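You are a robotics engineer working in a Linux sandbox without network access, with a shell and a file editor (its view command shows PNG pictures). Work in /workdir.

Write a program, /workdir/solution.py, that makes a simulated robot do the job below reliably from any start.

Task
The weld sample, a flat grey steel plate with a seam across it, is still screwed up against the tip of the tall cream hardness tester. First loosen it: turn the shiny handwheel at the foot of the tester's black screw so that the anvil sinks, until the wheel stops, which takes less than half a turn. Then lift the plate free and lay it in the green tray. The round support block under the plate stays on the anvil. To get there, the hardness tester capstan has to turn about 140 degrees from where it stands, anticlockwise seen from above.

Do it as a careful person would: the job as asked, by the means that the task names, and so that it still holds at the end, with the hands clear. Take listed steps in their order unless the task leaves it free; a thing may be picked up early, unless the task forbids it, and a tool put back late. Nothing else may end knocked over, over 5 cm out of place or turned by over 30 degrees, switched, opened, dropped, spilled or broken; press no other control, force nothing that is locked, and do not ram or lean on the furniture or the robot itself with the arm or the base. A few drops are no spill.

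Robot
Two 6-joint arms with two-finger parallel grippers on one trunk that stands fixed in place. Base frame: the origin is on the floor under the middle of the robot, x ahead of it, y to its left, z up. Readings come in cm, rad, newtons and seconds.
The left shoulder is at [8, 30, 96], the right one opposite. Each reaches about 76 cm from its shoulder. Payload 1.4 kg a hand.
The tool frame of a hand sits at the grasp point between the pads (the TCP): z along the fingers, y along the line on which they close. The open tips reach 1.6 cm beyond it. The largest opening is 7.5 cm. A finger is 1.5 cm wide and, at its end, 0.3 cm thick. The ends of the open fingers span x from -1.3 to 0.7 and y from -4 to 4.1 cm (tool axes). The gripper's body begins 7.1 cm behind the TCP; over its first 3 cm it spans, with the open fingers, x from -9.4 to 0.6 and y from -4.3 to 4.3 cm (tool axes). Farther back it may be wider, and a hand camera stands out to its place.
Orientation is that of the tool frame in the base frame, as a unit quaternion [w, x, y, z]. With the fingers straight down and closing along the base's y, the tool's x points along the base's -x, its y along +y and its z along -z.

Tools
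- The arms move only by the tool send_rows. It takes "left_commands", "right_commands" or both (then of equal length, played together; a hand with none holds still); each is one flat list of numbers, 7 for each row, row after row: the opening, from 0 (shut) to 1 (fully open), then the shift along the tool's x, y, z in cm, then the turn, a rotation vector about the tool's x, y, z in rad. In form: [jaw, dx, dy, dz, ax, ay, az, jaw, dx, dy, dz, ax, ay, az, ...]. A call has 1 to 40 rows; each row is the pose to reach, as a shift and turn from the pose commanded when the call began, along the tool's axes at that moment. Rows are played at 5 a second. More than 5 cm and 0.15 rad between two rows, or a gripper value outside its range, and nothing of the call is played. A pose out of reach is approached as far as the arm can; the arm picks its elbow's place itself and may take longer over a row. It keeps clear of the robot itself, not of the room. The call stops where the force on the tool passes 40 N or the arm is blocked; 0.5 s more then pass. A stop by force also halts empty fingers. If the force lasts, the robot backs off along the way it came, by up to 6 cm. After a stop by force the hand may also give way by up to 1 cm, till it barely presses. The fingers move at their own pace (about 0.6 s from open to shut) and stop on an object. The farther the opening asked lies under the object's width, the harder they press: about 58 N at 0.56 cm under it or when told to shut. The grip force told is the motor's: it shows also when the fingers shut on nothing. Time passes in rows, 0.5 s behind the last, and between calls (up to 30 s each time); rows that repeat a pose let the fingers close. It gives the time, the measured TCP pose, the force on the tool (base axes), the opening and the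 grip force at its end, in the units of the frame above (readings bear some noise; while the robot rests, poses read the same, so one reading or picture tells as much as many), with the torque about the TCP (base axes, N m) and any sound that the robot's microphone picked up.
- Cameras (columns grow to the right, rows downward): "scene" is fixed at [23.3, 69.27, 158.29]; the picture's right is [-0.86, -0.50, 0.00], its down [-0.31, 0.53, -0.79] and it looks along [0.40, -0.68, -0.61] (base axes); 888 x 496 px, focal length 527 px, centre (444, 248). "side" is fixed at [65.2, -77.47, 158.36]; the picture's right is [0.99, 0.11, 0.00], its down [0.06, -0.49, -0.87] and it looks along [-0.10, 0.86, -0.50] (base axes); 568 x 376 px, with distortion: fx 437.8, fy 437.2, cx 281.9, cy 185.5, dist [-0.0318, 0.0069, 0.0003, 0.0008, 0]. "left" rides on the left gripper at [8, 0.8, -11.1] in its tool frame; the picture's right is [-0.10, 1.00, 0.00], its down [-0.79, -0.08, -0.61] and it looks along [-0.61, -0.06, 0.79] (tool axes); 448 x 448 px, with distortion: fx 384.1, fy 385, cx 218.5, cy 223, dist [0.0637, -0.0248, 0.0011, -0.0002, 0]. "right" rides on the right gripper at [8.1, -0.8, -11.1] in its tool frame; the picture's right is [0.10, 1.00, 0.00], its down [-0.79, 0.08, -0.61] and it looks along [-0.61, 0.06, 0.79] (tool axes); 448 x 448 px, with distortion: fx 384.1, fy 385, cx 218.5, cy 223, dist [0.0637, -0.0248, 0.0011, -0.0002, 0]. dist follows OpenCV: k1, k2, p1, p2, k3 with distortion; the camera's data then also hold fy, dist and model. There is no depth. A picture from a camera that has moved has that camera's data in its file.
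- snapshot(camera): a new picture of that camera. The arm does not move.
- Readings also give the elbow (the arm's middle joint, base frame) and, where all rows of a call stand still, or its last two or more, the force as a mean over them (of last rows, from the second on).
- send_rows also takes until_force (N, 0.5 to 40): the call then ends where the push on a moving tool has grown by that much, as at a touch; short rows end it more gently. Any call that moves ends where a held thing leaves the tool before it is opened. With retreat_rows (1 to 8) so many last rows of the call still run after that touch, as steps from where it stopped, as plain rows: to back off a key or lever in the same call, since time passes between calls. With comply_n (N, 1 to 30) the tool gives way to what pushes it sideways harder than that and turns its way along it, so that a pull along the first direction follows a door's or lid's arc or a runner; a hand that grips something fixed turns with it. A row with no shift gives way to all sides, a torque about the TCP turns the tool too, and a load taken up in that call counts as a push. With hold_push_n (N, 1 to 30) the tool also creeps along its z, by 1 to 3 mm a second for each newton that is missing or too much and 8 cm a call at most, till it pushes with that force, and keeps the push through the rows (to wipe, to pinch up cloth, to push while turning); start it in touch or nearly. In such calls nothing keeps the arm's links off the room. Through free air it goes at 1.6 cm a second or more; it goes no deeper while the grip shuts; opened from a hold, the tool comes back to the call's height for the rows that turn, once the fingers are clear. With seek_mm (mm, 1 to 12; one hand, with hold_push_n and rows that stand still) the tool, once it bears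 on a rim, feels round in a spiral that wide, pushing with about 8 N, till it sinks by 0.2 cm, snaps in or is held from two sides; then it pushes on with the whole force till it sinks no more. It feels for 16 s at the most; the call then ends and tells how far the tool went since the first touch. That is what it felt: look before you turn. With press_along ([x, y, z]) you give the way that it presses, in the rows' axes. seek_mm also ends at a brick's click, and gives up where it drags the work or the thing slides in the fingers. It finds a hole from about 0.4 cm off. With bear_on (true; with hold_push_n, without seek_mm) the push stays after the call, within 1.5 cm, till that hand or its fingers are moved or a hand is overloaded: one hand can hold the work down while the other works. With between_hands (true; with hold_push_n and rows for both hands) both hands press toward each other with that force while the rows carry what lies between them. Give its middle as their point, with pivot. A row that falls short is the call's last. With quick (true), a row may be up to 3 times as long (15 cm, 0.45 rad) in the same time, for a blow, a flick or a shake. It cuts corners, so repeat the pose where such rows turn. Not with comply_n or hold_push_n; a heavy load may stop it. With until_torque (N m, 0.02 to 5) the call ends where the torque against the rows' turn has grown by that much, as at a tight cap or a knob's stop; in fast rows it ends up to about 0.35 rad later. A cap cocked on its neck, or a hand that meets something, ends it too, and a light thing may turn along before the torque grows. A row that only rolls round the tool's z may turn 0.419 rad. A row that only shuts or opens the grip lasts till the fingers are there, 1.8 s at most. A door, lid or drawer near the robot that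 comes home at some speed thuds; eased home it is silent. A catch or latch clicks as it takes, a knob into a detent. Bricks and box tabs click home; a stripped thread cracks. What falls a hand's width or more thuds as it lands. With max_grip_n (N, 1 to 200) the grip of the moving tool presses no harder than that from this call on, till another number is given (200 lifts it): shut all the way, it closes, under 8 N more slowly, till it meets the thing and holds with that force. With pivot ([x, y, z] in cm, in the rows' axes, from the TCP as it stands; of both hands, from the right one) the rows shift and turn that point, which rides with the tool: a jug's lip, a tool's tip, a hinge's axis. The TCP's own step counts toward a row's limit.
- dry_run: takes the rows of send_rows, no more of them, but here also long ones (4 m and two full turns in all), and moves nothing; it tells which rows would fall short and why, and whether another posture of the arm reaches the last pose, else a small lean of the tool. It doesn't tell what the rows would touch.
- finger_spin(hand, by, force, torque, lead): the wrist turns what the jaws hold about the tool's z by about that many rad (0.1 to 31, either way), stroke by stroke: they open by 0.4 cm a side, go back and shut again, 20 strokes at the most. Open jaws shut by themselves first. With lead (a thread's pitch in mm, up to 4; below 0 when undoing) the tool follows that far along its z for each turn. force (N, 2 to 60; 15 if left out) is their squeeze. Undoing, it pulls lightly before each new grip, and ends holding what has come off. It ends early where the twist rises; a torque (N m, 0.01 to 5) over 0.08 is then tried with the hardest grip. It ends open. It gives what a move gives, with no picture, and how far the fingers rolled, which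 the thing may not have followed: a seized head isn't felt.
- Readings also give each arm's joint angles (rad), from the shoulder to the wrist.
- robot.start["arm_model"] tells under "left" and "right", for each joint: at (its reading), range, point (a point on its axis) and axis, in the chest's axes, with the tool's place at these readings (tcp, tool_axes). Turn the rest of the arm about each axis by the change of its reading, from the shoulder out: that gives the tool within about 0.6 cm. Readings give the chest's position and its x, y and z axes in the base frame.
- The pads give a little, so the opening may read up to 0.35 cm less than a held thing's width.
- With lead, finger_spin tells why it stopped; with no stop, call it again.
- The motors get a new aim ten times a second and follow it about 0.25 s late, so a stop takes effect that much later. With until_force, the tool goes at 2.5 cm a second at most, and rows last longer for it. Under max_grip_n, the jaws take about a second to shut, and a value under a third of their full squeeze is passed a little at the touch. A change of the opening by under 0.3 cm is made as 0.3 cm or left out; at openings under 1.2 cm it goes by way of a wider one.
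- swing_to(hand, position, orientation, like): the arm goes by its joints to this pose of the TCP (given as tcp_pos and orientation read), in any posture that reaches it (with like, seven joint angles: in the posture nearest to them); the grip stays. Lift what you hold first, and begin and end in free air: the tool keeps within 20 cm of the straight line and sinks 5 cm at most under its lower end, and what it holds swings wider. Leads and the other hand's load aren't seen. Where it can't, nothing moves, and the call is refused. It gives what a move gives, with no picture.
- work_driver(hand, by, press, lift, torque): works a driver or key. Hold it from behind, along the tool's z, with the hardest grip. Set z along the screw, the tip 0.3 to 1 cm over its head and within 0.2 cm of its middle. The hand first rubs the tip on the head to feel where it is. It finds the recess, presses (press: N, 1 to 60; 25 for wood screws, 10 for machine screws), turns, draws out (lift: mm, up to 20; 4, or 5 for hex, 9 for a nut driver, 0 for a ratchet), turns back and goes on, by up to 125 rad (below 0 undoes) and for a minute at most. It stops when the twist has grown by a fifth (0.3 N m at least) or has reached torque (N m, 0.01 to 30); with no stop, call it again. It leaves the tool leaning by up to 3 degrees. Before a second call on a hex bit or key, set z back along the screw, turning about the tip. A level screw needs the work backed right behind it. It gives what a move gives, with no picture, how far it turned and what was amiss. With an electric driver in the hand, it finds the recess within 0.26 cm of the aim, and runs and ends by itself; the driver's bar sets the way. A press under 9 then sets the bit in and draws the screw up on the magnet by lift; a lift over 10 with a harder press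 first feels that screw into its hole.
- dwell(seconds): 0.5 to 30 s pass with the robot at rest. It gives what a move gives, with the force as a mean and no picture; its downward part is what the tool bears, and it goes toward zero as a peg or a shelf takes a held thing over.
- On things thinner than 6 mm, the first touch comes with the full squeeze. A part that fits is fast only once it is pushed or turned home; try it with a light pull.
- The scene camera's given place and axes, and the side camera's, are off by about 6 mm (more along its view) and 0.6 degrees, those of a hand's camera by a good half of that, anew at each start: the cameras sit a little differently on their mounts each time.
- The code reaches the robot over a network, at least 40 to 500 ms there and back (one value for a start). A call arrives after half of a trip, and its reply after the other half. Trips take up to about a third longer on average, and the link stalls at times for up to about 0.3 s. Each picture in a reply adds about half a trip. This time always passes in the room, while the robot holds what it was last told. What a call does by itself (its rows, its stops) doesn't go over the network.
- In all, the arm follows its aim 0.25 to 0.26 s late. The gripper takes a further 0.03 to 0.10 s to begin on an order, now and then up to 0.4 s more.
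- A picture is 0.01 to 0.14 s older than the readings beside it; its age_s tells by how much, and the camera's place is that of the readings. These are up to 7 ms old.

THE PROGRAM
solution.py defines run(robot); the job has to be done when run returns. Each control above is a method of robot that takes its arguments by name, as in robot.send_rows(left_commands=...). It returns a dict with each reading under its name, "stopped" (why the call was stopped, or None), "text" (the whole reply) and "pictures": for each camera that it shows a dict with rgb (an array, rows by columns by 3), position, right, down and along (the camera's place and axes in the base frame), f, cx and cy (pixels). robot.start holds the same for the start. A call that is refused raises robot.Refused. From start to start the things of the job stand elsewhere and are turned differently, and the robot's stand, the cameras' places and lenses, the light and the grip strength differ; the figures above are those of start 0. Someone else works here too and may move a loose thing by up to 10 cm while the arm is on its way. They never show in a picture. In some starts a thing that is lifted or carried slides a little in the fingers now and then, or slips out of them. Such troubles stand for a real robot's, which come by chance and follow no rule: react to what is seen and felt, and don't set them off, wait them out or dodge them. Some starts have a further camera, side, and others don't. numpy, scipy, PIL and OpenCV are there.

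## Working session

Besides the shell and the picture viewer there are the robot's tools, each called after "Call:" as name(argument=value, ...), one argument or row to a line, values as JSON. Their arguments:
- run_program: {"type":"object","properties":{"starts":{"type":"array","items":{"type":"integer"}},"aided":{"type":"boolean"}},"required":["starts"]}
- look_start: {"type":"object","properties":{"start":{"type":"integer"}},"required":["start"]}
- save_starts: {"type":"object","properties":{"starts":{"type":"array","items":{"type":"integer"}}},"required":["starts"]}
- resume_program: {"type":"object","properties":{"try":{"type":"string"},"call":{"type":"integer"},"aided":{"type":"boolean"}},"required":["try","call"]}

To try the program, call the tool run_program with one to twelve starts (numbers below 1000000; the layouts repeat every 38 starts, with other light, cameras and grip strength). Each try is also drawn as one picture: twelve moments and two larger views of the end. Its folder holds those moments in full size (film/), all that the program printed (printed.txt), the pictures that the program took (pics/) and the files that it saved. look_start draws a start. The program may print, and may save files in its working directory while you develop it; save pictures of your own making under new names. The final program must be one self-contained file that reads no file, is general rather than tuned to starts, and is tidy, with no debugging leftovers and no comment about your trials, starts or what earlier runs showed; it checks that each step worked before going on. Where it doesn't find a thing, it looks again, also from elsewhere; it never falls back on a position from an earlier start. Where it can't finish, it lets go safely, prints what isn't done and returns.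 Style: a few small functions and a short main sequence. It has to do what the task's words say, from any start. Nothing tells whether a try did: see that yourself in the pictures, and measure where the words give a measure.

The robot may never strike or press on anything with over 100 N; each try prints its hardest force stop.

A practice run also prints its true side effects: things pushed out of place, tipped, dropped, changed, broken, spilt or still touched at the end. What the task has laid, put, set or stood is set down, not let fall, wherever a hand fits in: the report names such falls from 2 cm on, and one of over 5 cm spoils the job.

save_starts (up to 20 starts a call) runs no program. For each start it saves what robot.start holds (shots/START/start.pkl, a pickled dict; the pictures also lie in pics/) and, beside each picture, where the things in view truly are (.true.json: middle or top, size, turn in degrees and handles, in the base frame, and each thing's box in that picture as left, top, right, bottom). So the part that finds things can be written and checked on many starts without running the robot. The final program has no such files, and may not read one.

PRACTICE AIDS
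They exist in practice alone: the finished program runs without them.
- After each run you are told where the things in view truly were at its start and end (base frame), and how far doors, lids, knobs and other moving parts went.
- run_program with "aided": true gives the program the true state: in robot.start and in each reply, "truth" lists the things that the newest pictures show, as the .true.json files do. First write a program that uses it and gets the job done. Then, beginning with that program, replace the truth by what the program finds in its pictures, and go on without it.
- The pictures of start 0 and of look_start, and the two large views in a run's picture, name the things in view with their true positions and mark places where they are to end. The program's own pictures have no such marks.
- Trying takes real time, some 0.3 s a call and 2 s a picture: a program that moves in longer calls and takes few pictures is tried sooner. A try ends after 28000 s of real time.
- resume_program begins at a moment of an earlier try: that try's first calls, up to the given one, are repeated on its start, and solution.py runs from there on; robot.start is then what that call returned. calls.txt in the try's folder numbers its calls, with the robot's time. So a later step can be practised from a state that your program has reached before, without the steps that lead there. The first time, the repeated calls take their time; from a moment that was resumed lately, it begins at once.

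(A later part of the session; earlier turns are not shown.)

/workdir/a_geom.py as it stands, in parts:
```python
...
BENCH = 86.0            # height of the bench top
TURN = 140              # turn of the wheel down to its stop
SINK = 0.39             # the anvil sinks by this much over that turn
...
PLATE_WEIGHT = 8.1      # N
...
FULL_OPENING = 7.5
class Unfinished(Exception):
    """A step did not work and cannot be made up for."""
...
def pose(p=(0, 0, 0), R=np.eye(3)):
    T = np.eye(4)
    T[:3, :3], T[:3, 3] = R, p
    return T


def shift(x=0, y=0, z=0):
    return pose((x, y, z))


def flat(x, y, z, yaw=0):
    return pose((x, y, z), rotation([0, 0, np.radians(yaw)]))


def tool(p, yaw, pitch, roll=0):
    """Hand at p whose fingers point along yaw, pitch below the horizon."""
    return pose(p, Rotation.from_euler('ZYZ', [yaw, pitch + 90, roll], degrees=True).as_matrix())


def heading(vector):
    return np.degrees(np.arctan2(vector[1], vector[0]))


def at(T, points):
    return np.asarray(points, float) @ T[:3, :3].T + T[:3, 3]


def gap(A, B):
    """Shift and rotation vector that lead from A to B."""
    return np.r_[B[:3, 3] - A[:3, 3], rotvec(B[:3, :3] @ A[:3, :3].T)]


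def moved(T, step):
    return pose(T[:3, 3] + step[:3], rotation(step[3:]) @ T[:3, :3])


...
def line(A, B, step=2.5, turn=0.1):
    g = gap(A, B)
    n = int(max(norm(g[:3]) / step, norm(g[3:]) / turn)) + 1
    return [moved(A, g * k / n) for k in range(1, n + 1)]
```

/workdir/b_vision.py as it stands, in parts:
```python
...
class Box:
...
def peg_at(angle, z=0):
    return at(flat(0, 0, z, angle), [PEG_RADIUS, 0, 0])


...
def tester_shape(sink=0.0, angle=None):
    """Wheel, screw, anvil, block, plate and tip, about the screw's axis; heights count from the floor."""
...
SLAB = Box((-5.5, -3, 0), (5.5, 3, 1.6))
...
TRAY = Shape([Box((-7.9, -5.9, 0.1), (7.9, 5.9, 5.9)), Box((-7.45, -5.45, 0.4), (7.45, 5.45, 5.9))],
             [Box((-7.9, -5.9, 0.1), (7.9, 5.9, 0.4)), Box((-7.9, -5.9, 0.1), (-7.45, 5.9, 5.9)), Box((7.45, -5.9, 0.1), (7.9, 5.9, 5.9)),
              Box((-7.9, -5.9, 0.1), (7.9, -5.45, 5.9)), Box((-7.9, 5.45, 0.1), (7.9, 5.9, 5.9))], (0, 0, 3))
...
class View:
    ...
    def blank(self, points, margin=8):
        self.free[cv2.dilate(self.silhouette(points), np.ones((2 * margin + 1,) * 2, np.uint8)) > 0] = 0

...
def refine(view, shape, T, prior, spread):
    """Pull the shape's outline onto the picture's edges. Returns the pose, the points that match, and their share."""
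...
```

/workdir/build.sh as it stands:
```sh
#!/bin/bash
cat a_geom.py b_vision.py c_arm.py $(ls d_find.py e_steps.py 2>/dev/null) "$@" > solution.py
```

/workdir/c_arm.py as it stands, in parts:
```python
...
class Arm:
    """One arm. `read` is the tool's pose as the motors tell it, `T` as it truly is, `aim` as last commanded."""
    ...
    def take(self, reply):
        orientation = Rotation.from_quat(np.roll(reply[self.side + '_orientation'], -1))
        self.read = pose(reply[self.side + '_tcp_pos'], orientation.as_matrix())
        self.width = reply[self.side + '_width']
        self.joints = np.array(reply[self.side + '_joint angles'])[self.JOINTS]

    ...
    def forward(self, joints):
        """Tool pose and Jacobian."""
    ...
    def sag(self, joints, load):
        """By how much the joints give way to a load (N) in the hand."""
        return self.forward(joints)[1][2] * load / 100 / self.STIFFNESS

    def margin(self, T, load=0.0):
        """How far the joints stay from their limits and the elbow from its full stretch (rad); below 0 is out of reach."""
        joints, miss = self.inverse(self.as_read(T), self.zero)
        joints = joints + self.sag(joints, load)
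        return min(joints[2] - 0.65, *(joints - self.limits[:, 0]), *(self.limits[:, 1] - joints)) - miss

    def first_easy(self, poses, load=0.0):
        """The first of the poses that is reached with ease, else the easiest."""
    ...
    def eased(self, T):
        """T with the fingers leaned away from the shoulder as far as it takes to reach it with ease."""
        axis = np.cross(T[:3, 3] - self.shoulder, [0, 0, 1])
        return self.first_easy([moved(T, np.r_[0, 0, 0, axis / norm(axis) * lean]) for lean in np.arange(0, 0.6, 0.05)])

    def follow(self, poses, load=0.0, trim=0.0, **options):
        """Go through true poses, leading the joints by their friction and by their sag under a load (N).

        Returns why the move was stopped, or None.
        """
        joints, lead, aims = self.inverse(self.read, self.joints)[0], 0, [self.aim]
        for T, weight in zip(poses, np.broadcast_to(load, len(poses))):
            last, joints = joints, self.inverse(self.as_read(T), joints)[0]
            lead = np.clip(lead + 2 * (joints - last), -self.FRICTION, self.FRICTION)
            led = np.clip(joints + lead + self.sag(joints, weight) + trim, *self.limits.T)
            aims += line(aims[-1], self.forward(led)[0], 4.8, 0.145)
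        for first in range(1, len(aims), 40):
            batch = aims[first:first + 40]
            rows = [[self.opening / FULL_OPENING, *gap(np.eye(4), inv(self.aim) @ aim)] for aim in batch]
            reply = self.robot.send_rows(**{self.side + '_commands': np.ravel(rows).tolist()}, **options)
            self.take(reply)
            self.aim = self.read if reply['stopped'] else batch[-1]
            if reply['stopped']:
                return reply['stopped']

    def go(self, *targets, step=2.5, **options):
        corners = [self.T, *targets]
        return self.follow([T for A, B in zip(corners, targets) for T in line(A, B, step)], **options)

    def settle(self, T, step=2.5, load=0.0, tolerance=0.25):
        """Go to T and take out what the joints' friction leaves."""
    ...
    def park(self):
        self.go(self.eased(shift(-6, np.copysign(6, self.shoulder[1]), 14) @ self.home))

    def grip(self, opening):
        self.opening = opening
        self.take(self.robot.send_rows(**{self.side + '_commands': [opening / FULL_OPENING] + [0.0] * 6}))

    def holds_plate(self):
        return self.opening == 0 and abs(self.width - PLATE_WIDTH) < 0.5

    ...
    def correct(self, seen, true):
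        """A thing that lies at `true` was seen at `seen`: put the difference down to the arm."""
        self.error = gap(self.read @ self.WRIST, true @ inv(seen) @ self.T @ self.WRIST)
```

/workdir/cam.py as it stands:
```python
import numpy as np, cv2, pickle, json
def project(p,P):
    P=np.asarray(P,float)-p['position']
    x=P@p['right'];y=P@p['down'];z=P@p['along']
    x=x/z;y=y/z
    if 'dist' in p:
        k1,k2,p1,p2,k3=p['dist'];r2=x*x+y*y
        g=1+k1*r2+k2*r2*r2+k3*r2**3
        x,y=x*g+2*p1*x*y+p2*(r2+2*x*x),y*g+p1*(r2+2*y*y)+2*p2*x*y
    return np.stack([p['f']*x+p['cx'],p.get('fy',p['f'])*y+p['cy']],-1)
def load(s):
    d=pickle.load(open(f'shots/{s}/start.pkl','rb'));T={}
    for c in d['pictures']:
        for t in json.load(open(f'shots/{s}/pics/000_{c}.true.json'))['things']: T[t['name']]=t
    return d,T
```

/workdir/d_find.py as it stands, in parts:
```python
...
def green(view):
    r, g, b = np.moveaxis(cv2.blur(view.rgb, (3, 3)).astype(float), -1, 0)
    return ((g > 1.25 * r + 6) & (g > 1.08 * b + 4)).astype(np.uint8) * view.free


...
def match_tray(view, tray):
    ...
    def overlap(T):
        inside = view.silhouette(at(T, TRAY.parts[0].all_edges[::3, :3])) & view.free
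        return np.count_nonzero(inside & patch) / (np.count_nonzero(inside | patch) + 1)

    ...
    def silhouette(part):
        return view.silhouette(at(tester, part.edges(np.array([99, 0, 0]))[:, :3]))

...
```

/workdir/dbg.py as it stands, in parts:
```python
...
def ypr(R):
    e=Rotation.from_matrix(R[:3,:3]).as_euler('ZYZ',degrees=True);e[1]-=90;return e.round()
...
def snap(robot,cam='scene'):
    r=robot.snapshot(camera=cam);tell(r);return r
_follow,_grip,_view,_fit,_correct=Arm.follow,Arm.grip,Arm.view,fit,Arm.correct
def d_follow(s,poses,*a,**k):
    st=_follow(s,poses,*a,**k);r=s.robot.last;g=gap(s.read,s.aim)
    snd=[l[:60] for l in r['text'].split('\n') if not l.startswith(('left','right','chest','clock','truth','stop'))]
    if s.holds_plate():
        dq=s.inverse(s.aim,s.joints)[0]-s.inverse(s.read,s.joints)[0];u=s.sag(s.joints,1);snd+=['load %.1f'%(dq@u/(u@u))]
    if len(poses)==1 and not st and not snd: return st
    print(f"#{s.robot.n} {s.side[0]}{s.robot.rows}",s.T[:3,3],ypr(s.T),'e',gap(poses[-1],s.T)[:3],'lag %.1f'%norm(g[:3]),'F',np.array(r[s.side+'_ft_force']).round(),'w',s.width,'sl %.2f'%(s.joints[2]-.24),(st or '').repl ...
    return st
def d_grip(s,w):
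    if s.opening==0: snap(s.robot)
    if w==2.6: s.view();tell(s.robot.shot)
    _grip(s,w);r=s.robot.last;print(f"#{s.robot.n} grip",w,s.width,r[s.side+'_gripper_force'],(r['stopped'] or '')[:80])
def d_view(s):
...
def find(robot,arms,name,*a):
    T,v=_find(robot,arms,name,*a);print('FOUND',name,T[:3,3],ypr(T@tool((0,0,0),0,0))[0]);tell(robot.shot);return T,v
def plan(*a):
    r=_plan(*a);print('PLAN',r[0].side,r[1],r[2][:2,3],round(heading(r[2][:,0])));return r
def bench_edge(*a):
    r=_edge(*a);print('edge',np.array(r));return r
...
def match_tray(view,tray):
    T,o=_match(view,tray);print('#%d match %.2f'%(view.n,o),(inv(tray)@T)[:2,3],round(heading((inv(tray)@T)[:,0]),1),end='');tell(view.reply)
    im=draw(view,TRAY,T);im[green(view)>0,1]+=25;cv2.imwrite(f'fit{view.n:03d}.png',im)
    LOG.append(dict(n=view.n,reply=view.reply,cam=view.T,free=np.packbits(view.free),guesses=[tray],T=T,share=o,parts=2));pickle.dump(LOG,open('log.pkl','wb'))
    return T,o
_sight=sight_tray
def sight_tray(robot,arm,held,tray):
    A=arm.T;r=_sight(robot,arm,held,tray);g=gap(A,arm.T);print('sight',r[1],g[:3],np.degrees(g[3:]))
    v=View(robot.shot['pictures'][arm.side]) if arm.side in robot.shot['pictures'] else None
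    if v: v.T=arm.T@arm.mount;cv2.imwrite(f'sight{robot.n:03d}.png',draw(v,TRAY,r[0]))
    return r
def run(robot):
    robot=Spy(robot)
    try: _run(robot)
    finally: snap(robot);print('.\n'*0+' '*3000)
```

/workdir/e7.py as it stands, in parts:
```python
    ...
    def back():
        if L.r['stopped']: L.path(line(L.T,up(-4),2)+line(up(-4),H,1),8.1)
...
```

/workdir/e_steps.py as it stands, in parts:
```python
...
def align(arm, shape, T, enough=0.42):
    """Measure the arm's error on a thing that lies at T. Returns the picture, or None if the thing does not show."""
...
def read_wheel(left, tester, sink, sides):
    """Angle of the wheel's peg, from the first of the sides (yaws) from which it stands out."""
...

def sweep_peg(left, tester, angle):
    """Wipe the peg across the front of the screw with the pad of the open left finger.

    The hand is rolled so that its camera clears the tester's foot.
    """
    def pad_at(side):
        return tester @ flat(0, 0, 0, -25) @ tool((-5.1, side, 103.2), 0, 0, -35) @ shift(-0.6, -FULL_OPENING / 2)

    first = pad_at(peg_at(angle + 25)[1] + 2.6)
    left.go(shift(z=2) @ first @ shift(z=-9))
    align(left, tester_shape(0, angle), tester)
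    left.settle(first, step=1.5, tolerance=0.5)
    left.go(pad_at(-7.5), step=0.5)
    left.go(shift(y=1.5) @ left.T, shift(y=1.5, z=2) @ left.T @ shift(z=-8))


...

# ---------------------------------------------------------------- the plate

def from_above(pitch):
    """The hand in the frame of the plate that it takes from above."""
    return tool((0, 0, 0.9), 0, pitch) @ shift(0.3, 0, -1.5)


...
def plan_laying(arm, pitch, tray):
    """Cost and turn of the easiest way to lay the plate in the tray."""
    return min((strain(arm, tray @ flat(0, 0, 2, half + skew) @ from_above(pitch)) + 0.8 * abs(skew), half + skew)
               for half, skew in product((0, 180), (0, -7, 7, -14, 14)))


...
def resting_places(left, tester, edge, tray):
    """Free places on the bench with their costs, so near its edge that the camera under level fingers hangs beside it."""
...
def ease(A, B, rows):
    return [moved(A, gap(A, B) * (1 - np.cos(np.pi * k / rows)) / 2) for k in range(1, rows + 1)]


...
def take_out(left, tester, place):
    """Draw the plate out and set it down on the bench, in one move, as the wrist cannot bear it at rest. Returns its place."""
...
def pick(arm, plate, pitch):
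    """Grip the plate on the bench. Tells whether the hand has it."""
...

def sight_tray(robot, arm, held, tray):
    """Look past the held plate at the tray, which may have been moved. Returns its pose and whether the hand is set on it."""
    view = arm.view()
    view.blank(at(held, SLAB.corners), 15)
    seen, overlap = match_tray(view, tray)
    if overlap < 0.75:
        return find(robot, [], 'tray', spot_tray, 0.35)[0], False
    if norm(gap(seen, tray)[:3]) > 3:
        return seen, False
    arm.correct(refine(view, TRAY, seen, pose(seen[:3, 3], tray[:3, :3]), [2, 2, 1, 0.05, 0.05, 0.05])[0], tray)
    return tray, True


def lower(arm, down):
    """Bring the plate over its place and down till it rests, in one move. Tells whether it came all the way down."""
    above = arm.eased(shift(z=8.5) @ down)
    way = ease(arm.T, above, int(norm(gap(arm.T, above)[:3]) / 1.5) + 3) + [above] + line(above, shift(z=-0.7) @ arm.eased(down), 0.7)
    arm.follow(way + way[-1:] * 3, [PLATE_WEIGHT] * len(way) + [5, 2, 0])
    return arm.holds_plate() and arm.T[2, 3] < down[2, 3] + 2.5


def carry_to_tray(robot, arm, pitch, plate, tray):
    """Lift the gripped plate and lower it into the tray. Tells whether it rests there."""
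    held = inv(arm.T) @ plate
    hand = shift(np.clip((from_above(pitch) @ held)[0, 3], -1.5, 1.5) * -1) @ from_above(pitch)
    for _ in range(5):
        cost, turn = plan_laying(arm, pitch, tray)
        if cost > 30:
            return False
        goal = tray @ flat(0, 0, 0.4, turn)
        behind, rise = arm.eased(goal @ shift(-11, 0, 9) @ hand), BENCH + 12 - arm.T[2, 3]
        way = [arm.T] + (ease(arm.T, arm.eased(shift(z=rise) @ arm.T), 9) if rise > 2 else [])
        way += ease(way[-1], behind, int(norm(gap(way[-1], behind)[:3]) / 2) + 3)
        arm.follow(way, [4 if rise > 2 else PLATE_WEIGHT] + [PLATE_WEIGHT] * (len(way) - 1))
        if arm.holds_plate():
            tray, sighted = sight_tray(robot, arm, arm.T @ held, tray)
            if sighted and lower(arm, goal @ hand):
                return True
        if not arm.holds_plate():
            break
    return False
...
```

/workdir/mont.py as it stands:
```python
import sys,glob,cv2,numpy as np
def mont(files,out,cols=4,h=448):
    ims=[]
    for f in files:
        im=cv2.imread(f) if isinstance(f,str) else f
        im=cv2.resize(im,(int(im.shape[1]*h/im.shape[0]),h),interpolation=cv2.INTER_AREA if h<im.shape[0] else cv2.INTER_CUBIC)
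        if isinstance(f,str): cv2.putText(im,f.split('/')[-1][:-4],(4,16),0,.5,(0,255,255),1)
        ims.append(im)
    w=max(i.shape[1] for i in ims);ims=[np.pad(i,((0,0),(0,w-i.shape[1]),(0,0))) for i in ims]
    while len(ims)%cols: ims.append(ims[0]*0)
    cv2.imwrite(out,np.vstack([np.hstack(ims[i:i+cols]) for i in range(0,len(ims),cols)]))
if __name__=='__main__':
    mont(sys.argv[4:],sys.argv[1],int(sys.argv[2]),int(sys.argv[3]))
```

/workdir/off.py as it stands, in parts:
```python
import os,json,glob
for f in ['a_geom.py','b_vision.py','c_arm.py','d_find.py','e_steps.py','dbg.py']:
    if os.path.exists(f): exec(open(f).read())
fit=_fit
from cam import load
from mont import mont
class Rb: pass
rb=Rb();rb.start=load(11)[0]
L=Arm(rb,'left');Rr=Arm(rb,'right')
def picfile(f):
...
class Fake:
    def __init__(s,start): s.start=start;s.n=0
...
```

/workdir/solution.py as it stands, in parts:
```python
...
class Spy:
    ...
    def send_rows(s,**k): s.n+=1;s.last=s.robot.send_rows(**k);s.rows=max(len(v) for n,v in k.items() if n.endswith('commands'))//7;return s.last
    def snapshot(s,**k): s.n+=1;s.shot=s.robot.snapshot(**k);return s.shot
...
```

View /workdir/m.png

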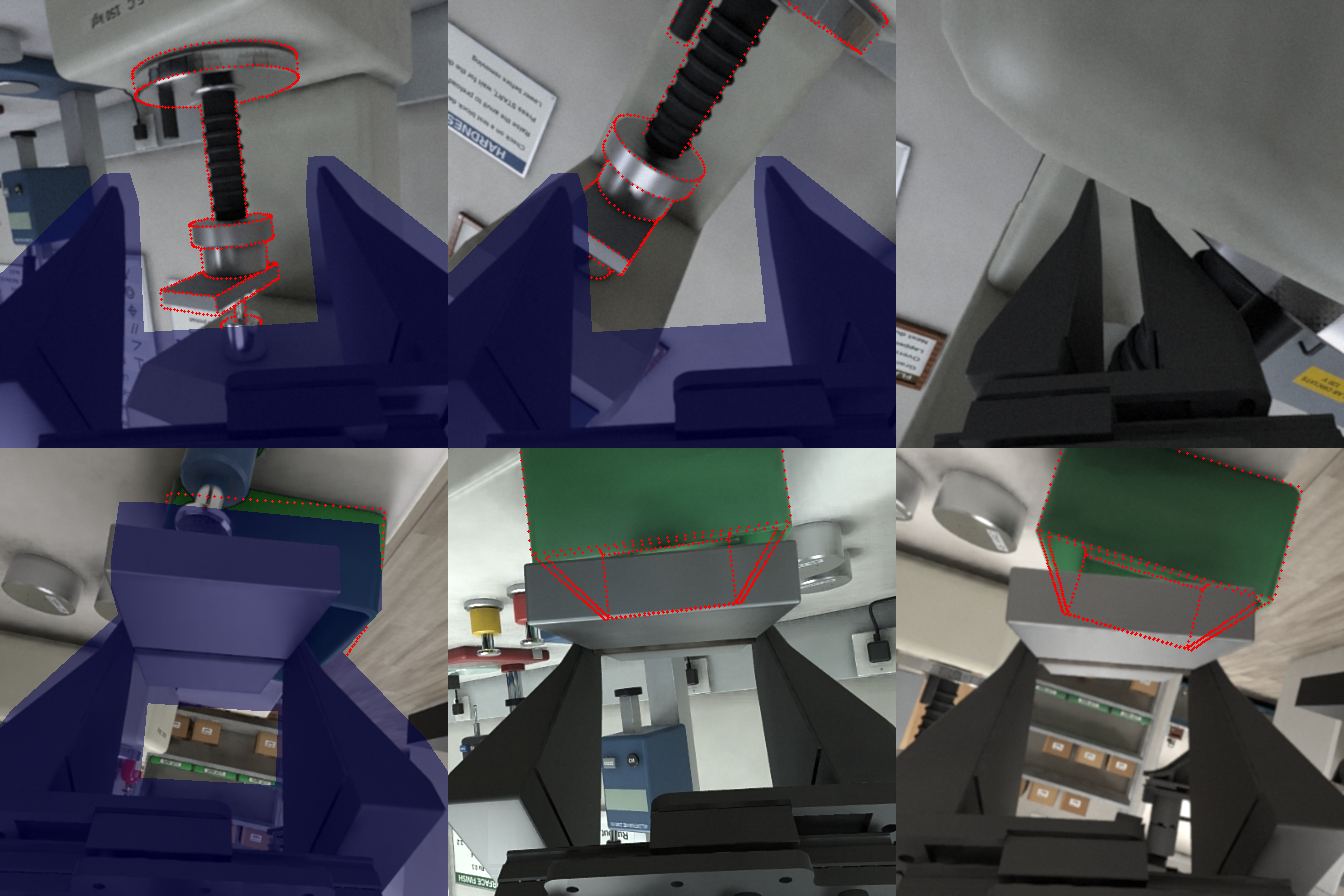

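```bash
cd /workdir
cat > t16.py <<'E'
exec(open('off.py').read())
for piv in [(74.2,5),(74.2,15),(74.2,25),(79.2,10),(79.2,15),(79.2,20),(79.2,25)]:
    tester=flat(*piv,0);out=[]
    for w in 7.5,4:
      for pitch in (0,-5):
        ms=[]
        for yaw in (-20,-15,-10,-5,0,5,10):
            T=tester@tool(peg_at(270,103.2),yaw,pitch,-35)@shift(-0.6,-w/2+0.65,0)
            ms.append('%5.2f'%L.margin(T))
        out.append(f'w{w} p{pitch}: '+' '.join(ms))
    print(piv,'\n   '+'\n   '.join(out))
E
python3 t16.py
```

```text
(74.2, 5) 
   w7.5 p0:  0.01 -0.02 -0.08 -0.23 -0.84 -1.23 -2.08
   w7.5 p-5:  0.15  0.13  0.07  0.00 -0.15 -0.66 -2.09
   w4 p0:  0.08  0.07  0.04 -0.03 -0.12 -0.48 -1.50
   w4 p-5:  0.19  0.18  0.16  0.10  0.04 -0.10 -0.53
(74.2, 15) 
   w7.5 p0:  0.43  0.44  0.43  0.41  0.36  0.31  0.22
   w7.5 p-5:  0.52  0.52  0.52  0.49  0.45  0.40  0.32
   w4 p0:  0.45  0.47  0.47  0.46  0.44  0.40  0.34
   w4 p-5:  0.52  0.54  0.54  0.53  0.51  0.47  0.42
(74.2, 25) 
   w7.5 p0:  0.58  0.61  0.62  0.62  0.59  0.56  0.54
   w7.5 p-5:  0.66  0.68  0.69  0.69  0.68  0.66  0.62
   w4 p0:  0.57  0.61  0.64  0.65  0.65  0.64  0.61
   w4 p-5:  0.64  0.68  0.70  0.71  0.71  0.70  0.67
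(79.2, 10) 
   w7.5 p0: -1.50 -1.71 -2.03 -2.34 -2.80 -3.38 -4.08
   w7.5 p-5: -1.25 -1.29 -1.51 -2.39 -1.61 -2.30 -3.14
   w4 p0: -10.57 -1.26 -1.30 -3.48 -2.04 -2.50 -3.09
   w4 p-5: -1.15 -0.94 -0.98 -1.27 -1.74 -2.57 -2.04
(79.2, 15) 
   w7.5 p0: -0.53 -0.45 -0.50 -0.75 -1.34 -1.27 -2.18
   w7.5 p-5: -0.07 -0.05 -0.06 -0.12 -0.24 -0.70 -1.83
   w4 p0: -0.45 -0.24 -0.20 -0.23 -0.37 -0.84 -1.47
   w4 p-5: -0.08 -0.02 -0.00 -0.02 -0.07 -0.18 -0.57
(79.2, 20) 
   w7.5 p0: -0.06 -0.01 -0.00 -0.02 -0.08 -0.19 -0.60
   w7.5 p-5:  0.10  0.14  0.15  0.13  0.09  0.01 -0.10
   w4 p0: -0.05  0.01  0.05  0.06  0.04 -0.01 -0.09
   w4 p-5:  0.08  0.14  0.17  0.18  0.16  0.12  0.05
(79.2, 25) 
   w7.5 p0:  0.06  0.11  0.14  0.14  0.12  0.07 -0.01
   w7.5 p-5:  0.19  0.23  0.25  0.26  0.24  0.20  0.13
   w4 p0:  0.03  0.11  0.16  0.18  0.19  0.17  0.12
   w4 p-5:  0.15  0.22  0.26  0.28  0.28  0.26  0.22
```

```bash
cd /workdir && sed -n 58,68p runs/014_start43/calls.txt; cat > exp_open.py <<'E'
import numpy as np
from scipy.spatial.transform import Rotation
def run(robot):
    st={'r':robot.start}
    def tell(tag,r):
        s=robot.snapshot(camera='side');o=[]
        for t in s.get('truth',[]):
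            if t['name'] in('weld sample','tested tray'): o+=[t['centre'],t['yaw'],t['tilt']]
        print(tag,r['right_tcp_pos'],'w',r['right_width'],r['right_gripper_force'],r['right_ft_force'],(r['stopped'] or '')[:40],*o)
    def send(w,up=0,n=1,**k):
        R=Rotation.from_quat(np.roll(st['r'].get('right_orientation',[0,0,1,0]),-1)).as_matrix()
        rows=[[w/7.5,*(R.T@[0,0,up*(i+1)/n]),0,0,0] for i in range(n)]
        st['r']=r=robot.send_rows(right_commands=np.ravel(rows).tolist(),**k);tell(f'{w} {up} {k}',r);return r
    send(0)
    send(6.1)
    send(0)
    send(6.2)
    send(0)
    send(6.3)
    send(6.3,n=3)
    for k in range(8): send(6.3,1.0,2)
E
cp exp_open.py solution.py
```

```text
58 112.7 s send_rows
59 119.8 s send_rows
60 120.2 s snapshot
61 127.0 s send_rows
62 127.3 s snapshot
63 133.4 s send_rows
64 134.6 s send_rows
65 137.7 s send_rows
66 139.0 s send_rows
67 142.6 s send_rows
68 143.0 s snapshot
```

Call:
resume_program(
  try="014_start43",
  call=61,
  aided=true,
)

```text
start 43: the program ran to its end; ended at 156 s after 30 calls; force stops 0; side effects: tested tray was pushed out of place; tested tray is still touched; picture: runs/015_start43/film.png
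truly, at the start (base frame, cm): hardness tester capstan middle [79.1, 20.1, 100.2], turned to 140.4 degrees (shut 0.0, open 1260.0); weld sample middle [77.0, 20.0, 119.2], turned -180.0 degrees; tested tray inside top [56.1, -13.7, 86.4], turned 90.0 degrees; spring plunger middle [61.2, -28.9, 87.8], turned -90.0 degrees; blue plunger pin middle [61.2, -28.9, 90.4], slid to -0.0 (shut 0.0, open 1.8); spring plunger middle [61.2, -35.9, 87.8], turned -90.0 degrees; red plunger pin middle [61.2, -35.9, 90.4], slid to -0.0 (shut 0.0, open 1.8); tested tray middle [56.1, -13.7, 89.0], turned 90.0 degrees; spring plunger middle [61.2, -42.9, 87.8], turned -90.0 degrees; yellow plunger pin middle [61.2, -42.9, 90.4], slid to -0.0 (shut 0.0, open 1.8); hardness test block middle [69.7, -9.9, 87.5], turned -90.0 degrees; hardness test block middle [78.2, -9.9, 87.5], turned -90.0 degrees
truly, at the end (base frame, cm): hardness tester capstan middle [79.2, 19.9, 100.2], turned to -0.0 degrees (shut 0.0, open 1260.0); weld sample middle [55.6, -15.2, 89.6], turned -90.0 degrees; tested tray inside top [55.3, -15.6, 88.9], turned 92.0 degrees; tested tray middle [55.4, -14.8, 91.3], turned 92.0 degrees; blue plunger pin middle [61.2, -28.9, 90.4], slid to -0.0 (shut 0.0, open 1.8); hardness test block middle [69.7, -9.9, 87.5], turned -90.0 degrees; spring plunger middle [61.2, -35.9, 87.8], turned -90.0 degrees; hardness test block middle [78.2, -9.9, 87.5], turned -90.0 degrees; yellow plunger pin middle [61.2, -42.9, 90.4], slid to -0.0 (shut 0.0, open 1.8); spring plunger middle [61.2, -42.9, 87.8], turned -90.0 degrees; spring tester power button middle [83.4, -27.8, 107.5], slid to -0.0 (shut 0.0, open 0.3); spring tester zero button middle [83.4, -32.0, 107.8],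 slid to -0.0 (shut 0.0, open 0.3); spring tester ram middle [87.2, -30.0, 108.0], slid to -0.0 (shut 0.0, open 3.0); rubber test block middle [61.2, -57.0, 87.2], turned -90.0 degrees
truly, parts that move: hardness tester capstan turns from 0 (shut) to 1260 (open) degrees: 140.4 at the start, -0 to 140.4 on the way, -0 at the end; blue plunger pin slides from 0 (shut) to 18 (open) mm: -0 at the start, -0 to -0 on the way, -0 at the end; red plunger pin slides from 0 (shut) to 18 (open) mm: -0 at the start, -0 to -0 on the way, -0 at the end; yellow plunger pin slides from 0 (shut) to 18 (open) mm: -0 at the start, -0 to -0 on the way, -0 at the end; hardness tester anvil slides from 0 (shut) to 35 (open) mm: 3.9 at the start, -0 to 3.9 on the way, -0 at the end; hardness tester indenter slides from 0 (shut) to 6 (open) mm: -0 at the start, -0 to -0 on the way, -0 at the end; hardness tester power button slides from 0 (shut) to 3 (open) mm: -0 at the start, -0 to -0 on the way, -0 at the end; hardness tester start button slides from 0 (shut) to 3 (open) mm: -0 at the start, -0 to -0 on the way, -0 at the end
0 0 {} [56.29, -14.19, 87.83] w 5.98 59.4 [0.8, 0.0, 4.6]  [56.4, -13.8, 87.3] -91.0 2 [56.1, -13.7, 89.0] 90.0 0
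6.1 0 {} [56.29, -14.18, 87.82] w 6.01 9.5 [-6.6, 0.1, 3.3]  [56.4, -13.8, 87.2] -91.0 0 [56.1, -13.7, 89.0] 90.0 0
0 0 {} [56.29, -14.15, 87.83] w 5.98 57.2 [-2.6, -0.7, 3.2]  [56.3, -13.8, 87.2] -91.0 0 [56.1, -13.7, 89.0] 90.0 0
6.2 0 {} [56.29, -14.15, 87.83] w 6.15 0.1 [-0.2, -0.3, 5.3]  [56.3, -13.8, 87.2] -92.0 0 [56.0, -13.7, 89.0] 90.0 0
0 0 {} [56.29, -14.15, 87.82] w 5.98 60.3 [-0.8, -0.3, 3.8]  [56.3, -13.8, 87.2] -92.0 0 [56.0, -13.7, 89.0] 90.0 0
6.3 0 {} [56.3, -14.14, 87.82] w 6.13 0.0 [-0.2, -0.3, 5.2]  [56.3, -13.8, 87.2] -92.0 0 [56.1, -13.7, 89.0] 90.0 0
6.3 0 {} [56.3, -14.14, 87.82] w 6.13 0.1 [-1.1, -0.4, 4.3]  [56.4, -13.8, 87.2] -91.0 0 [56.1, -13.7, 89.0] 90.0 0
6.3 1.0 {} [56.29, -14.14, 87.86] w 6.13 0.1 [-12.3, 0.1, -1.0]  [56.4, -13.8, 87.2] -91.0 0 [56.1, -13.7, 89.0] 90.0 0
6.3 1.0 {} [56.3, -14.16, 87.93] w 6.13 0.0 [-6.1, -0.8, -3.0]  [56.4, -13.8, 87.2] -91.0 0 [56.1, -13.7, 89.0] 91.0 0
6.3 1.0 {} [56.24, -14.27, 88.02] w 6.13 0.1 [-10.1, 0.4, -6.5]  [56.4, -13.9, 87.3] -91.0 1 [56.1, -13.8, 89.1] 91.0 1
6.3 1.0 {} [56.08, -14.38, 88.27] w 6.13 0.1 [-10.1, -0.9, -7.5]  [56.2, -14.0, 87.5] -91.0 2 [56.0, -13.9, 89.3] 91.0 2
6.3 1.0 {} [55.9, -14.41, 88.93] w 6.13 0.0 [-5.7, -0.6, -8.1]  [56.0, -14.1, 87.9] -91.0 4 [55.7, -14.0, 89.7] 91.0 4
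6.3 1.0 {} [55.68, -14.53, 89.74] w 6.13 0.1 [-10.4, -0.4, -7.6]  [55.7, -14.4, 88.4] -90.0 7 [55.5, -14.2, 90.2] 91.0 7
6.3 1.0 {} [55.62, -14.56, 90.72] w 6.13 0.2 [-7.4, -0.5, -8.3]  [55.6, -14.8, 88.9] -90.0 11 [55.4, -14.5, 90.7] 92.0 11
6.3 1.0 {} [55.59, -14.62, 91.78] w 6.13 0.1 [-7.1, 0.7, -8.1]  [55.6, -15.2, 89.6] -90.0 16 [55.4, -14.8, 91.3] 92.0 16
```

```bash
cd /workdir && python3 - <<'E'
s=open('exp_open.py').read()
s=s[:s.index("    send(0)\n")]+"""    send(0)
    send(0,n=3,max_grip_n=1)
    send(0,n=3)
    for k in range(5): send(0,1.0,2)
    send(6.5)
    send(6.5,5,5)
"""
open('solution.py','w').write(s)
E
```

```text
(no output)
```

Call:
resume_program(
  try="014_start43",
  call=61,
  aided=true,
)

```text
start 43: the program ran to its end; ended at 151 s after 20 calls; force stops 0; side effects: none; picture: runs/016_start43/film.png
truly, at the start (base frame, cm): hardness tester capstan middle [79.1, 20.1, 100.2], turned to 140.4 degrees (shut 0.0, open 1260.0); weld sample middle [77.0, 20.0, 119.2], turned -180.0 degrees; tested tray inside top [56.1, -13.7, 86.4], turned 90.0 degrees; spring plunger middle [61.2, -28.9, 87.8], turned -90.0 degrees; blue plunger pin middle [61.2, -28.9, 90.4], slid to -0.0 (shut 0.0, open 1.8); spring plunger middle [61.2, -35.9, 87.8], turned -90.0 degrees; red plunger pin middle [61.2, -35.9, 90.4], slid to -0.0 (shut 0.0, open 1.8); tested tray middle [56.1, -13.7, 89.0], turned 90.0 degrees; spring plunger middle [61.2, -42.9, 87.8], turned -90.0 degrees; yellow plunger pin middle [61.2, -42.9, 90.4], slid to -0.0 (shut 0.0, open 1.8); hardness test block middle [69.7, -9.9, 87.5], turned -90.0 degrees; hardness test block middle [78.2, -9.9, 87.5], turned -90.0 degrees
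truly, at the end (base frame, cm): hardness tester capstan middle [79.2, 19.9, 100.2], turned to -0.0 degrees (shut 0.0, open 1260.0); weld sample middle [55.2, -14.5, 87.2], turned -92.0 degrees; tested tray inside top [55.6, -13.9, 86.4], turned 89.0 degrees; tested tray middle [55.6, -13.9, 89.0], turned 89.0 degrees; blue plunger pin middle [61.2, -28.9, 90.4], slid to -0.0 (shut 0.0, open 1.8); hardness test block middle [69.7, -9.9, 87.5], turned -90.0 degrees; spring plunger middle [61.2, -35.9, 87.8], turned -90.0 degrees; hardness test block middle [78.2, -9.9, 87.5], turned -90.0 degrees; yellow plunger pin middle [61.2, -42.9, 90.4], slid to -0.0 (shut 0.0, open 1.8); spring plunger middle [61.2, -42.9, 87.8], turned -90.0 degrees; spring tester power button middle [83.4, -27.8, 107.5], slid to -0.0 (shut 0.0, open 0.3); spring tester zero button middle [83.4, -32.0, 107.8], slid to -0.0 (shut 0.0, open 0.3); spring tester ram middle [87.2, -30.0, 108.0], slid to -0.0 (shut 0.0, open 3.0); rubber test block middle [61.2, -57.0, 87.2], turned -90.0 degrees; hardness tester anvil middle [79.2, 20.0, 107.9], slid to -0.0 (shut 0.0, open 3.5)
truly, parts that move: hardness tester capstan turns from 0 (shut) to 1260 (open) degrees: 140.4 at the start, -0 to 140.4 on the way, -0 at the end; blue plunger pin slides from 0 (shut) to 18 (open) mm: -0 at the start, -0 to -0 on the way, -0 at the end; red plunger pin slides from 0 (shut) to 18 (open) mm: -0 at the start, -0 to -0 on the way, -0 at the end; yellow plunger pin slides from 0 (shut) to 18 (open) mm: -0 at the start, -0 to -0 on the way, -0 at the end; spring tester power button slides from 0 (shut) to 3 (open) mm: -0 at the start, -0 to -0 on the way, -0 at the end; spring tester zero button slides from 0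 (shut) to 3 (open) mm: -0 at the start, -0 to -0 on the way, -0 at the end; spring tester ram slides from 0 (shut) to 30 (open) mm: -0 at the start, -0 to -0 on the way, -0 at the end; hardness tester anvil slides from 0 (shut) to 35 (open) mm: -0 at the start, -0 to -0 on the way, -0 at the end
0 0 {} [56.29, -14.19, 87.83] w 5.98 59.4 [0.8, 0.0, 4.6]  [56.4, -13.8, 87.3] -91.0 2 [56.1, -13.7, 89.0] 90.0 0
0 0 {'max_grip_n': 1} [56.28, -14.18, 87.82] w 6.0 5.8 [0.7, -0.1, 4.7]  [56.3, -13.8, 87.2] -92.0 1 [56.1, -13.7, 89.0] 90.0 0
0 0 {} [56.28, -14.18, 87.8] w 6.0 5.7 [-0.8, -0.1, 4.4]  [56.3, -13.8, 87.2] -92.0 1 [56.1, -13.7, 89.0] 90.0 0
0 1.0 {} [56.25, -14.24, 87.83] w 6.0 6.2 [-10.6, 0.2, -0.1]  [56.3, -13.8, 87.2] -92.0 1 [56.1, -13.7, 89.0] 90.0 0
0 1.0 {} [56.03, -14.32, 87.93] w 6.0 5.8 [5.8, -1.4, 0.8]  [56.1, -13.9, 87.2] -91.0 0 [55.9, -13.8, 89.0] 90.0 0
0 1.0 {} [55.93, -14.6, 88.0] w 6.0 6.4 [5.1, 0.8, -0.5]  [55.9, -14.1, 87.2] -91.0 0 [55.9, -13.8, 89.0] 90.0 0
0 1.0 {} [55.63, -14.73, 88.22] w 6.0 5.7 [8.2, 0.2, -2.4]  [55.6, -14.3, 87.3] -91.0 2 [55.8, -13.8, 89.0] 90.0 0
0 1.0 {} [55.31, -14.87, 88.63] w 6.0 5.7 [2.6, 0.2, -4.0]  [55.3, -14.5, 87.3] -91.0 2 [55.8, -13.8, 89.0] 90.0 0
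6.5 0 {} [55.35, -14.93, 88.59] w 6.5 0.1 [-5.7, -0.4, -1.1]  [55.2, -14.5, 87.2] -92.0 0 [55.6, -13.9, 89.0] 89.0 0
6.5 5 {} [55.75, -14.47, 92.41] w 6.5 0.2 [-3.2, -0.7, 0.7]  [55.2, -14.5, 87.2] -92.0 0 [55.6, -13.9, 89.0] 89.0 0
```

```bash
cd /workdir
cp e_steps.py e_steps_v1.py && python3 - <<'E'
s=open('e_steps.py').read()
i,j=s.index("def sweep_peg("),s.index("# ---------------------------------------------------------------- the plate")
s=s[:i]+'''def wipe_peg(left, tester, angle, stop):
    """Push the peg round with the pad of the open left finger, which at the end presses on it and drags it to the stop.

    The hand is rolled so that its camera clears the tester's foot.
    """
    def pad_at(angle):
        yaw, aside = np.interp(angle - stop, (-110, -40), (-25, -3)), np.interp(angle - stop, (-45, -10), (0.65, -0.85))
        return tester @ flat(*peg_at(angle, 103.3), yaw) @ tool((-0.3, aside, 0), 0, -3, -35) @ shift(-0.6, -FULL_OPENING / 2)

    angle = min(angle, stop - 70)
    first = shift(y=2) @ pad_at(angle)
    left.go(shift(z=2) @ first @ shift(z=-9))
    align(left, tester_shape(0, angle), tester)
    left.settle(first, step=1.5, tolerance=0.5)
    left.go(*[T for T in map(pad_at, np.arange(angle, stop + 11, 5)) if left.margin(T) > -0.15], step=0.6)
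    beside = shift(y=1.2, z=0.5) @ left.T
    for _ in range(3):
        if not left.go(beside, shift(z=1.5) @ beside @ shift(z=-10), step=1):
            break


def loosen(left, tester):
    start = angle = read_wheel(left, tester, 0, (-8, 12, -35))
    for _ in range(5):
        wipe_peg(left, tester, angle, start + TURN)
        angle = read_wheel(left, tester, SINK, (-33, -8, 12))
        if angle > start + TURN - 6:
            return
    raise Unfinished(f'the handwheel turned only {angle - start} degrees and is not at its stop')


'''+s[j:]
i=s.index("def sight_tray(")
s=s[:i]+'''def sight_tray(robot, arm, held, tray):
    """Look past the held plate at the tray, which may have been moved. Returns its pose and whether the hand is set on it."""
    view = arm.view()
    view.blank(at(held, SLAB.corners), 15)
    seen, overlap = match_tray(view, tray)
    if overlap < 0.7:
        seen = find(robot, [], 'tray', spot_tray, 0.35)[0]
        return seen, norm(gap(seen, tray)[:3]) < 1.5
    if norm(gap(seen, tray)[:3]) > 3:
        return seen, False
    arm.correct(refine(view, TRAY, seen, pose(seen[:3, 3], tray[:3, :3]), [2, 2, 1, 0.05, 0.05, 0.05])[0], tray)
    return tray, True


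def carry(arm, T):
    """The way of the laden hand up to the height that clears the tray's rim and over to T."""
    rise = BENCH + 12 - arm.T[2, 3]
    way = [arm.T] + (ease(arm.T, arm.eased(shift(z=rise) @ arm.T), 9) if rise > 2 else [])
    return way + ease(way[-1], arm.eased(T), int(norm(gap(way[-1], T)[:3]) / 1.8) + 3)


def lower(arm, down):
    """Bring the plate over its place and down till it rests, in one move. Tells whether it came all the way down."""
    way = carry(arm, shift(z=8.5) @ down)
    way += way[-1:] + line(way[-1], shift(z=-0.7) @ arm.eased(down), 0.7)
    arm.follow(way + way[-1:] * 3, [PLATE_WEIGHT] * len(way) + [5, 2, 0])
    return arm.holds_plate() and arm.T[2, 3] < down[2, 3] + 2.5


def bring_to_tray(robot, arm, pitch, plate, tray):
    """Lift the gripped plate and lower it into the tray. Returns the tray's pose if the plate rests there."""
    held = inv(arm.T) @ plate
    hand = shift(-np.clip((from_above(pitch) @ held)[0, 3], -1.5, 1.5)) @ from_above(pitch)
    for _ in range(4):
        cost, turn = plan_laying(arm, pitch, tray)
        if cost < 30 and arm.holds_plate():
            way = carry(arm, tray @ flat(0, 0, 0, turn) @ tool((-8.5, 0, 12.2), 0, 45))
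            arm.follow(way, [5] + [PLATE_WEIGHT] * (len(way) - 1))
        if cost < 30 and arm.holds_plate():
            tray, sighted = sight_tray(robot, arm, arm.T @ held, tray)
            if sighted and lower(arm, tray @ flat(0, 0, 0.4, plan_laying(arm, pitch, tray)[1]) @ hand):
                return tray


def let_go(arm):
    """The fingers fill the tray's width: they slide up the resting plate with the lightest grip before they open."""
    if arm.holds_plate():
        arm.grip(0, max_grip_n=1)
        clear = shift(z=1) @ arm.T
        for pull in range(1, 9):
            if arm.T[2, 3] < clear[2, 3] - 0.15:
                arm.follow([clear], pull)
    arm.grip(6.35, max_grip_n=200)
    arm.go(arm.eased(shift(z=max(0, BENCH + 12 - arm.T[2, 3])) @ arm.T), step=1)
    arm.grip(FULL_OPENING)


def lies_in_tray(arm, tray):
    facing = flat(*tray[:3, 3], heading(tray[:3, 3] - arm.shoulder))
    arm.go(arm.first_easy([facing @ tool((-back, 0, 15), 0, 68) for back in range(9, 20, 2)]))
    view = arm.view()
    tray, overlap = match_tray(view, tray)
    middle = view.silhouette(at(tray, Box((-3, -0.5, 1.9), (3, 0.5, 2)).corners)) & view.free
    return overlap > 0.5 and 2 * np.count_nonzero(middle & green(view)) < np.count_nonzero(middle)


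def lay_in_tray(robot, arm, pitch, plate, tray):
    """Move the plate from the bench into the tray, or else put it back. Tells whether it is seen to lie in the tray."""
    laid = None
    try:
        if pick(arm, plate, pitch):
            laid = bring_to_tray(robot, arm, pitch, plate, tray)
    finally:
        if laid is None and arm.holds_plate():
            lower(arm, plate @ from_above(pitch))
        let_go(arm)
    return lies_in_tray(arm, tray if laid is None else laid)


def move_plate(robot, arms, tester, edge):
    tray, _ = find(robot, arms[1:], 'tray', spot_tray, 0.45)
    arm, pitch, plate = plan(arms, resting_places(arms[0], tester, edge, tray), tray)
    plate = take_out(arms[0], tester, plate)
    for _ in range(4):
        if lay_in_tray(robot, arm, pitch, plate, tray):
            return
        arm.park()
        tray, _ = find(robot, arms[1:], 'tray', spot_tray, 0.45)
        plate, _ = find(robot, arms, 'plate', spot_plate, 0.6)
        arm, pitch, plate = plan(arms, [(0, plate), (0, plate @ flat(0, 0, 0, 180))], tray)
    raise Unfinished('the plate is not in the tray')


def run(robot):
    left, right = arms = Arm(robot, 'left'), Arm(robot, 'right')
    try:
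        tester, view = find(robot, arms, 'tester', spot_tester, 0.4, 35)
        _, yaw, edge = bench_edge(view, tester)
        tester = flat(*tester[:2, 3], 0, yaw)
        right.park()
        left.park()
        loosen(left, tester)
        move_plate(robot, arms, tester, edge)
    except (Unfinished, robot.Refused) as trouble:
        print('Not done:', trouble)
    for arm in arms:
        arm.park()
'''
open('e_steps.py','w').write(s)
c=open('c_arm.py').read()
c=c.replace('''    def grip(self, opening):
        self.opening = opening
        self.take(self.robot.send_rows(**{self.side + '_commands': [opening / FULL_OPENING] + [0.0] * 6}))
''','''    def grip(self, opening, **options):
        self.opening = opening
        self.play([self.aim], **options)
''')
i,j=c.index("        for first in range(1, len(aims), 40):"),c.index("    def go(")
c=c[:i]+'''        for first in range(1, len(aims), 40):
            if self.play(aims[first:first + 40], **options):
                return False
        return True

'''+c[j:]
c=c.replace('''    def follow(self''','''    def play(self, aims, **options):
        """Send poses as rows. Returns why the call was stopped, if it was; the robot then aims at where it stood."""
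        rows = [[self.opening / FULL_OPENING, *gap(np.eye(4), inv(self.aim) @ aim)] for aim in aims]
        reply = self.robot.send_rows(**{self.side + '_commands': np.ravel(rows).tolist()}, **options)
        self.take(reply)
        self.aim = aims[-1]
        if reply['stopped']:
            sunk = self.sag(self.joints, PLATE_WEIGHT * (self.holds_plate() and self.T[2, 3] > BENCH + 4))
            self.aim = moved(self.read, gap(self.forward(self.joints)[0], self.forward(self.joints + sunk)[0]))
        return reply['stopped']

    def follow(self''')
c=c.replace("Returns why the move was stopped, or None.","Tells whether the move ran to its end.")
open('c_arm.py','w').write(c)
s=open('e_steps.py').read()
s=s.replace("if not left.go(beside,","if left.go(beside,")
open('e_steps.py','w').write(s)
f=open('d_find.py').read()
f=f.replace("return np.count_nonzero(inside & patch) / (np.count_nonzero(inside | patch) + 1)","return np.count_nonzero(inside & patch) / (np.count_nonzero(patch) + 0.4 * np.count_nonzero(inside > patch) + 500)")
open('d_find.py','w').write(f)
d=open('dbg.py').read()
d=d.replace("st=_follow(s,poses,*a,**k);r=s.robot.last;","ok=_follow(s,poses,*a,**k);r=s.robot.last;st=r['stopped'];").replace("return st\n","return ok\n")
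d=d.replace("""def d_grip(s,w):
    if s.opening==0: snap(s.robot)
    if w==2.6: s.view();tell(s.robot.shot)
    _grip(s,w);""","""def d_grip(s,w,**k):
    if s.opening==0: snap(s.robot)
    _grip(s,w,**k);""")
d=d.replace("    if len(poses)==1 and","    if len(poses)>14 and s.opening>7 and abs(ypr(s.T)[2]+35)<10: print('sweep end',end='');snap(s.robot)\n    if len(poses)==1 and")
d=d.replace("snap(robot);print('.\\n'*0+' '*3000)","snap(robot)\n    print(' '*3000)")
open('dbg.py','w').write(d)
E
./build.sh dbg.py && python3 -c "import solution" && echo ok; sed -n '/def play/,/def park/p' c_arm.py
```

```text
ok
    def play(self, aims, **options):
        """Send poses as rows. Returns why the call was stopped, if it was; the robot then aims at where it stood."""
        rows = [[self.opening / FULL_OPENING, *gap(np.eye(4), inv(self.aim) @ aim)] for aim in aims]
        reply = self.robot.send_rows(**{self.side + '_commands': np.ravel(rows).tolist()}, **options)
        self.take(reply)
        self.aim = aims[-1]
        if reply['stopped']:
            sunk = self.sag(self.joints, PLATE_WEIGHT * (self.holds_plate() and self.T[2, 3] > BENCH + 4))
            self.aim = moved(self.read, gap(self.forward(self.joints)[0], self.forward(self.joints + sunk)[0]))
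        return reply['stopped']

    def follow(self, poses, load=0.0, trim=0.0, **options):
        """Go through true poses, leading the joints by their friction and by their sag under a load (N).

        Tells whether the move ran to its end.
        """
        joints, lead, aims = self.inverse(self.read, self.joints)[0], 0, [self.aim]
        for T, weight in zip(poses, np.broadcast_to(load, len(poses))):
            last, joints = joints, self.inverse(self.as_read(T), joints)[0]
            lead = np.clip(lead + 2 * (joints - last), -self.FRICTION, self.FRICTION)
            led = np.clip(joints + lead + self.sag(joints, weight) + trim, *self.limits.T)
            aims += line(aims[-1], self.forward(led)[0], 4.8, 0.145)
        for first in range(1, len(aims), 40):
            if self.play(aims[first:first + 40], **options):
                return False
        return True

    def go(self, *targets, step=2.5, **options):
        corners = [self.T, *targets]
        return self.follow([T for A, B in zip(corners, targets) for T in line(A, B, step)], **options)

    def settle(self, T, step=2.5, load=0.0, tolerance=0.25):
        """Go to T and take out what the joints' friction leaves."""
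        self.go(T, step=step, load=load)
        trim = 0
        for _ in range(3):
            if norm(gap(self.T, T)[:3]) < tolerance:
                break
            trim = trim + 0.4 * (self.inverse(self.as_read(T), self.joints)[0] - self.inverse(self.read, self.joints)[0])
            self.follow([T], load, trim)

    def park(self):
```

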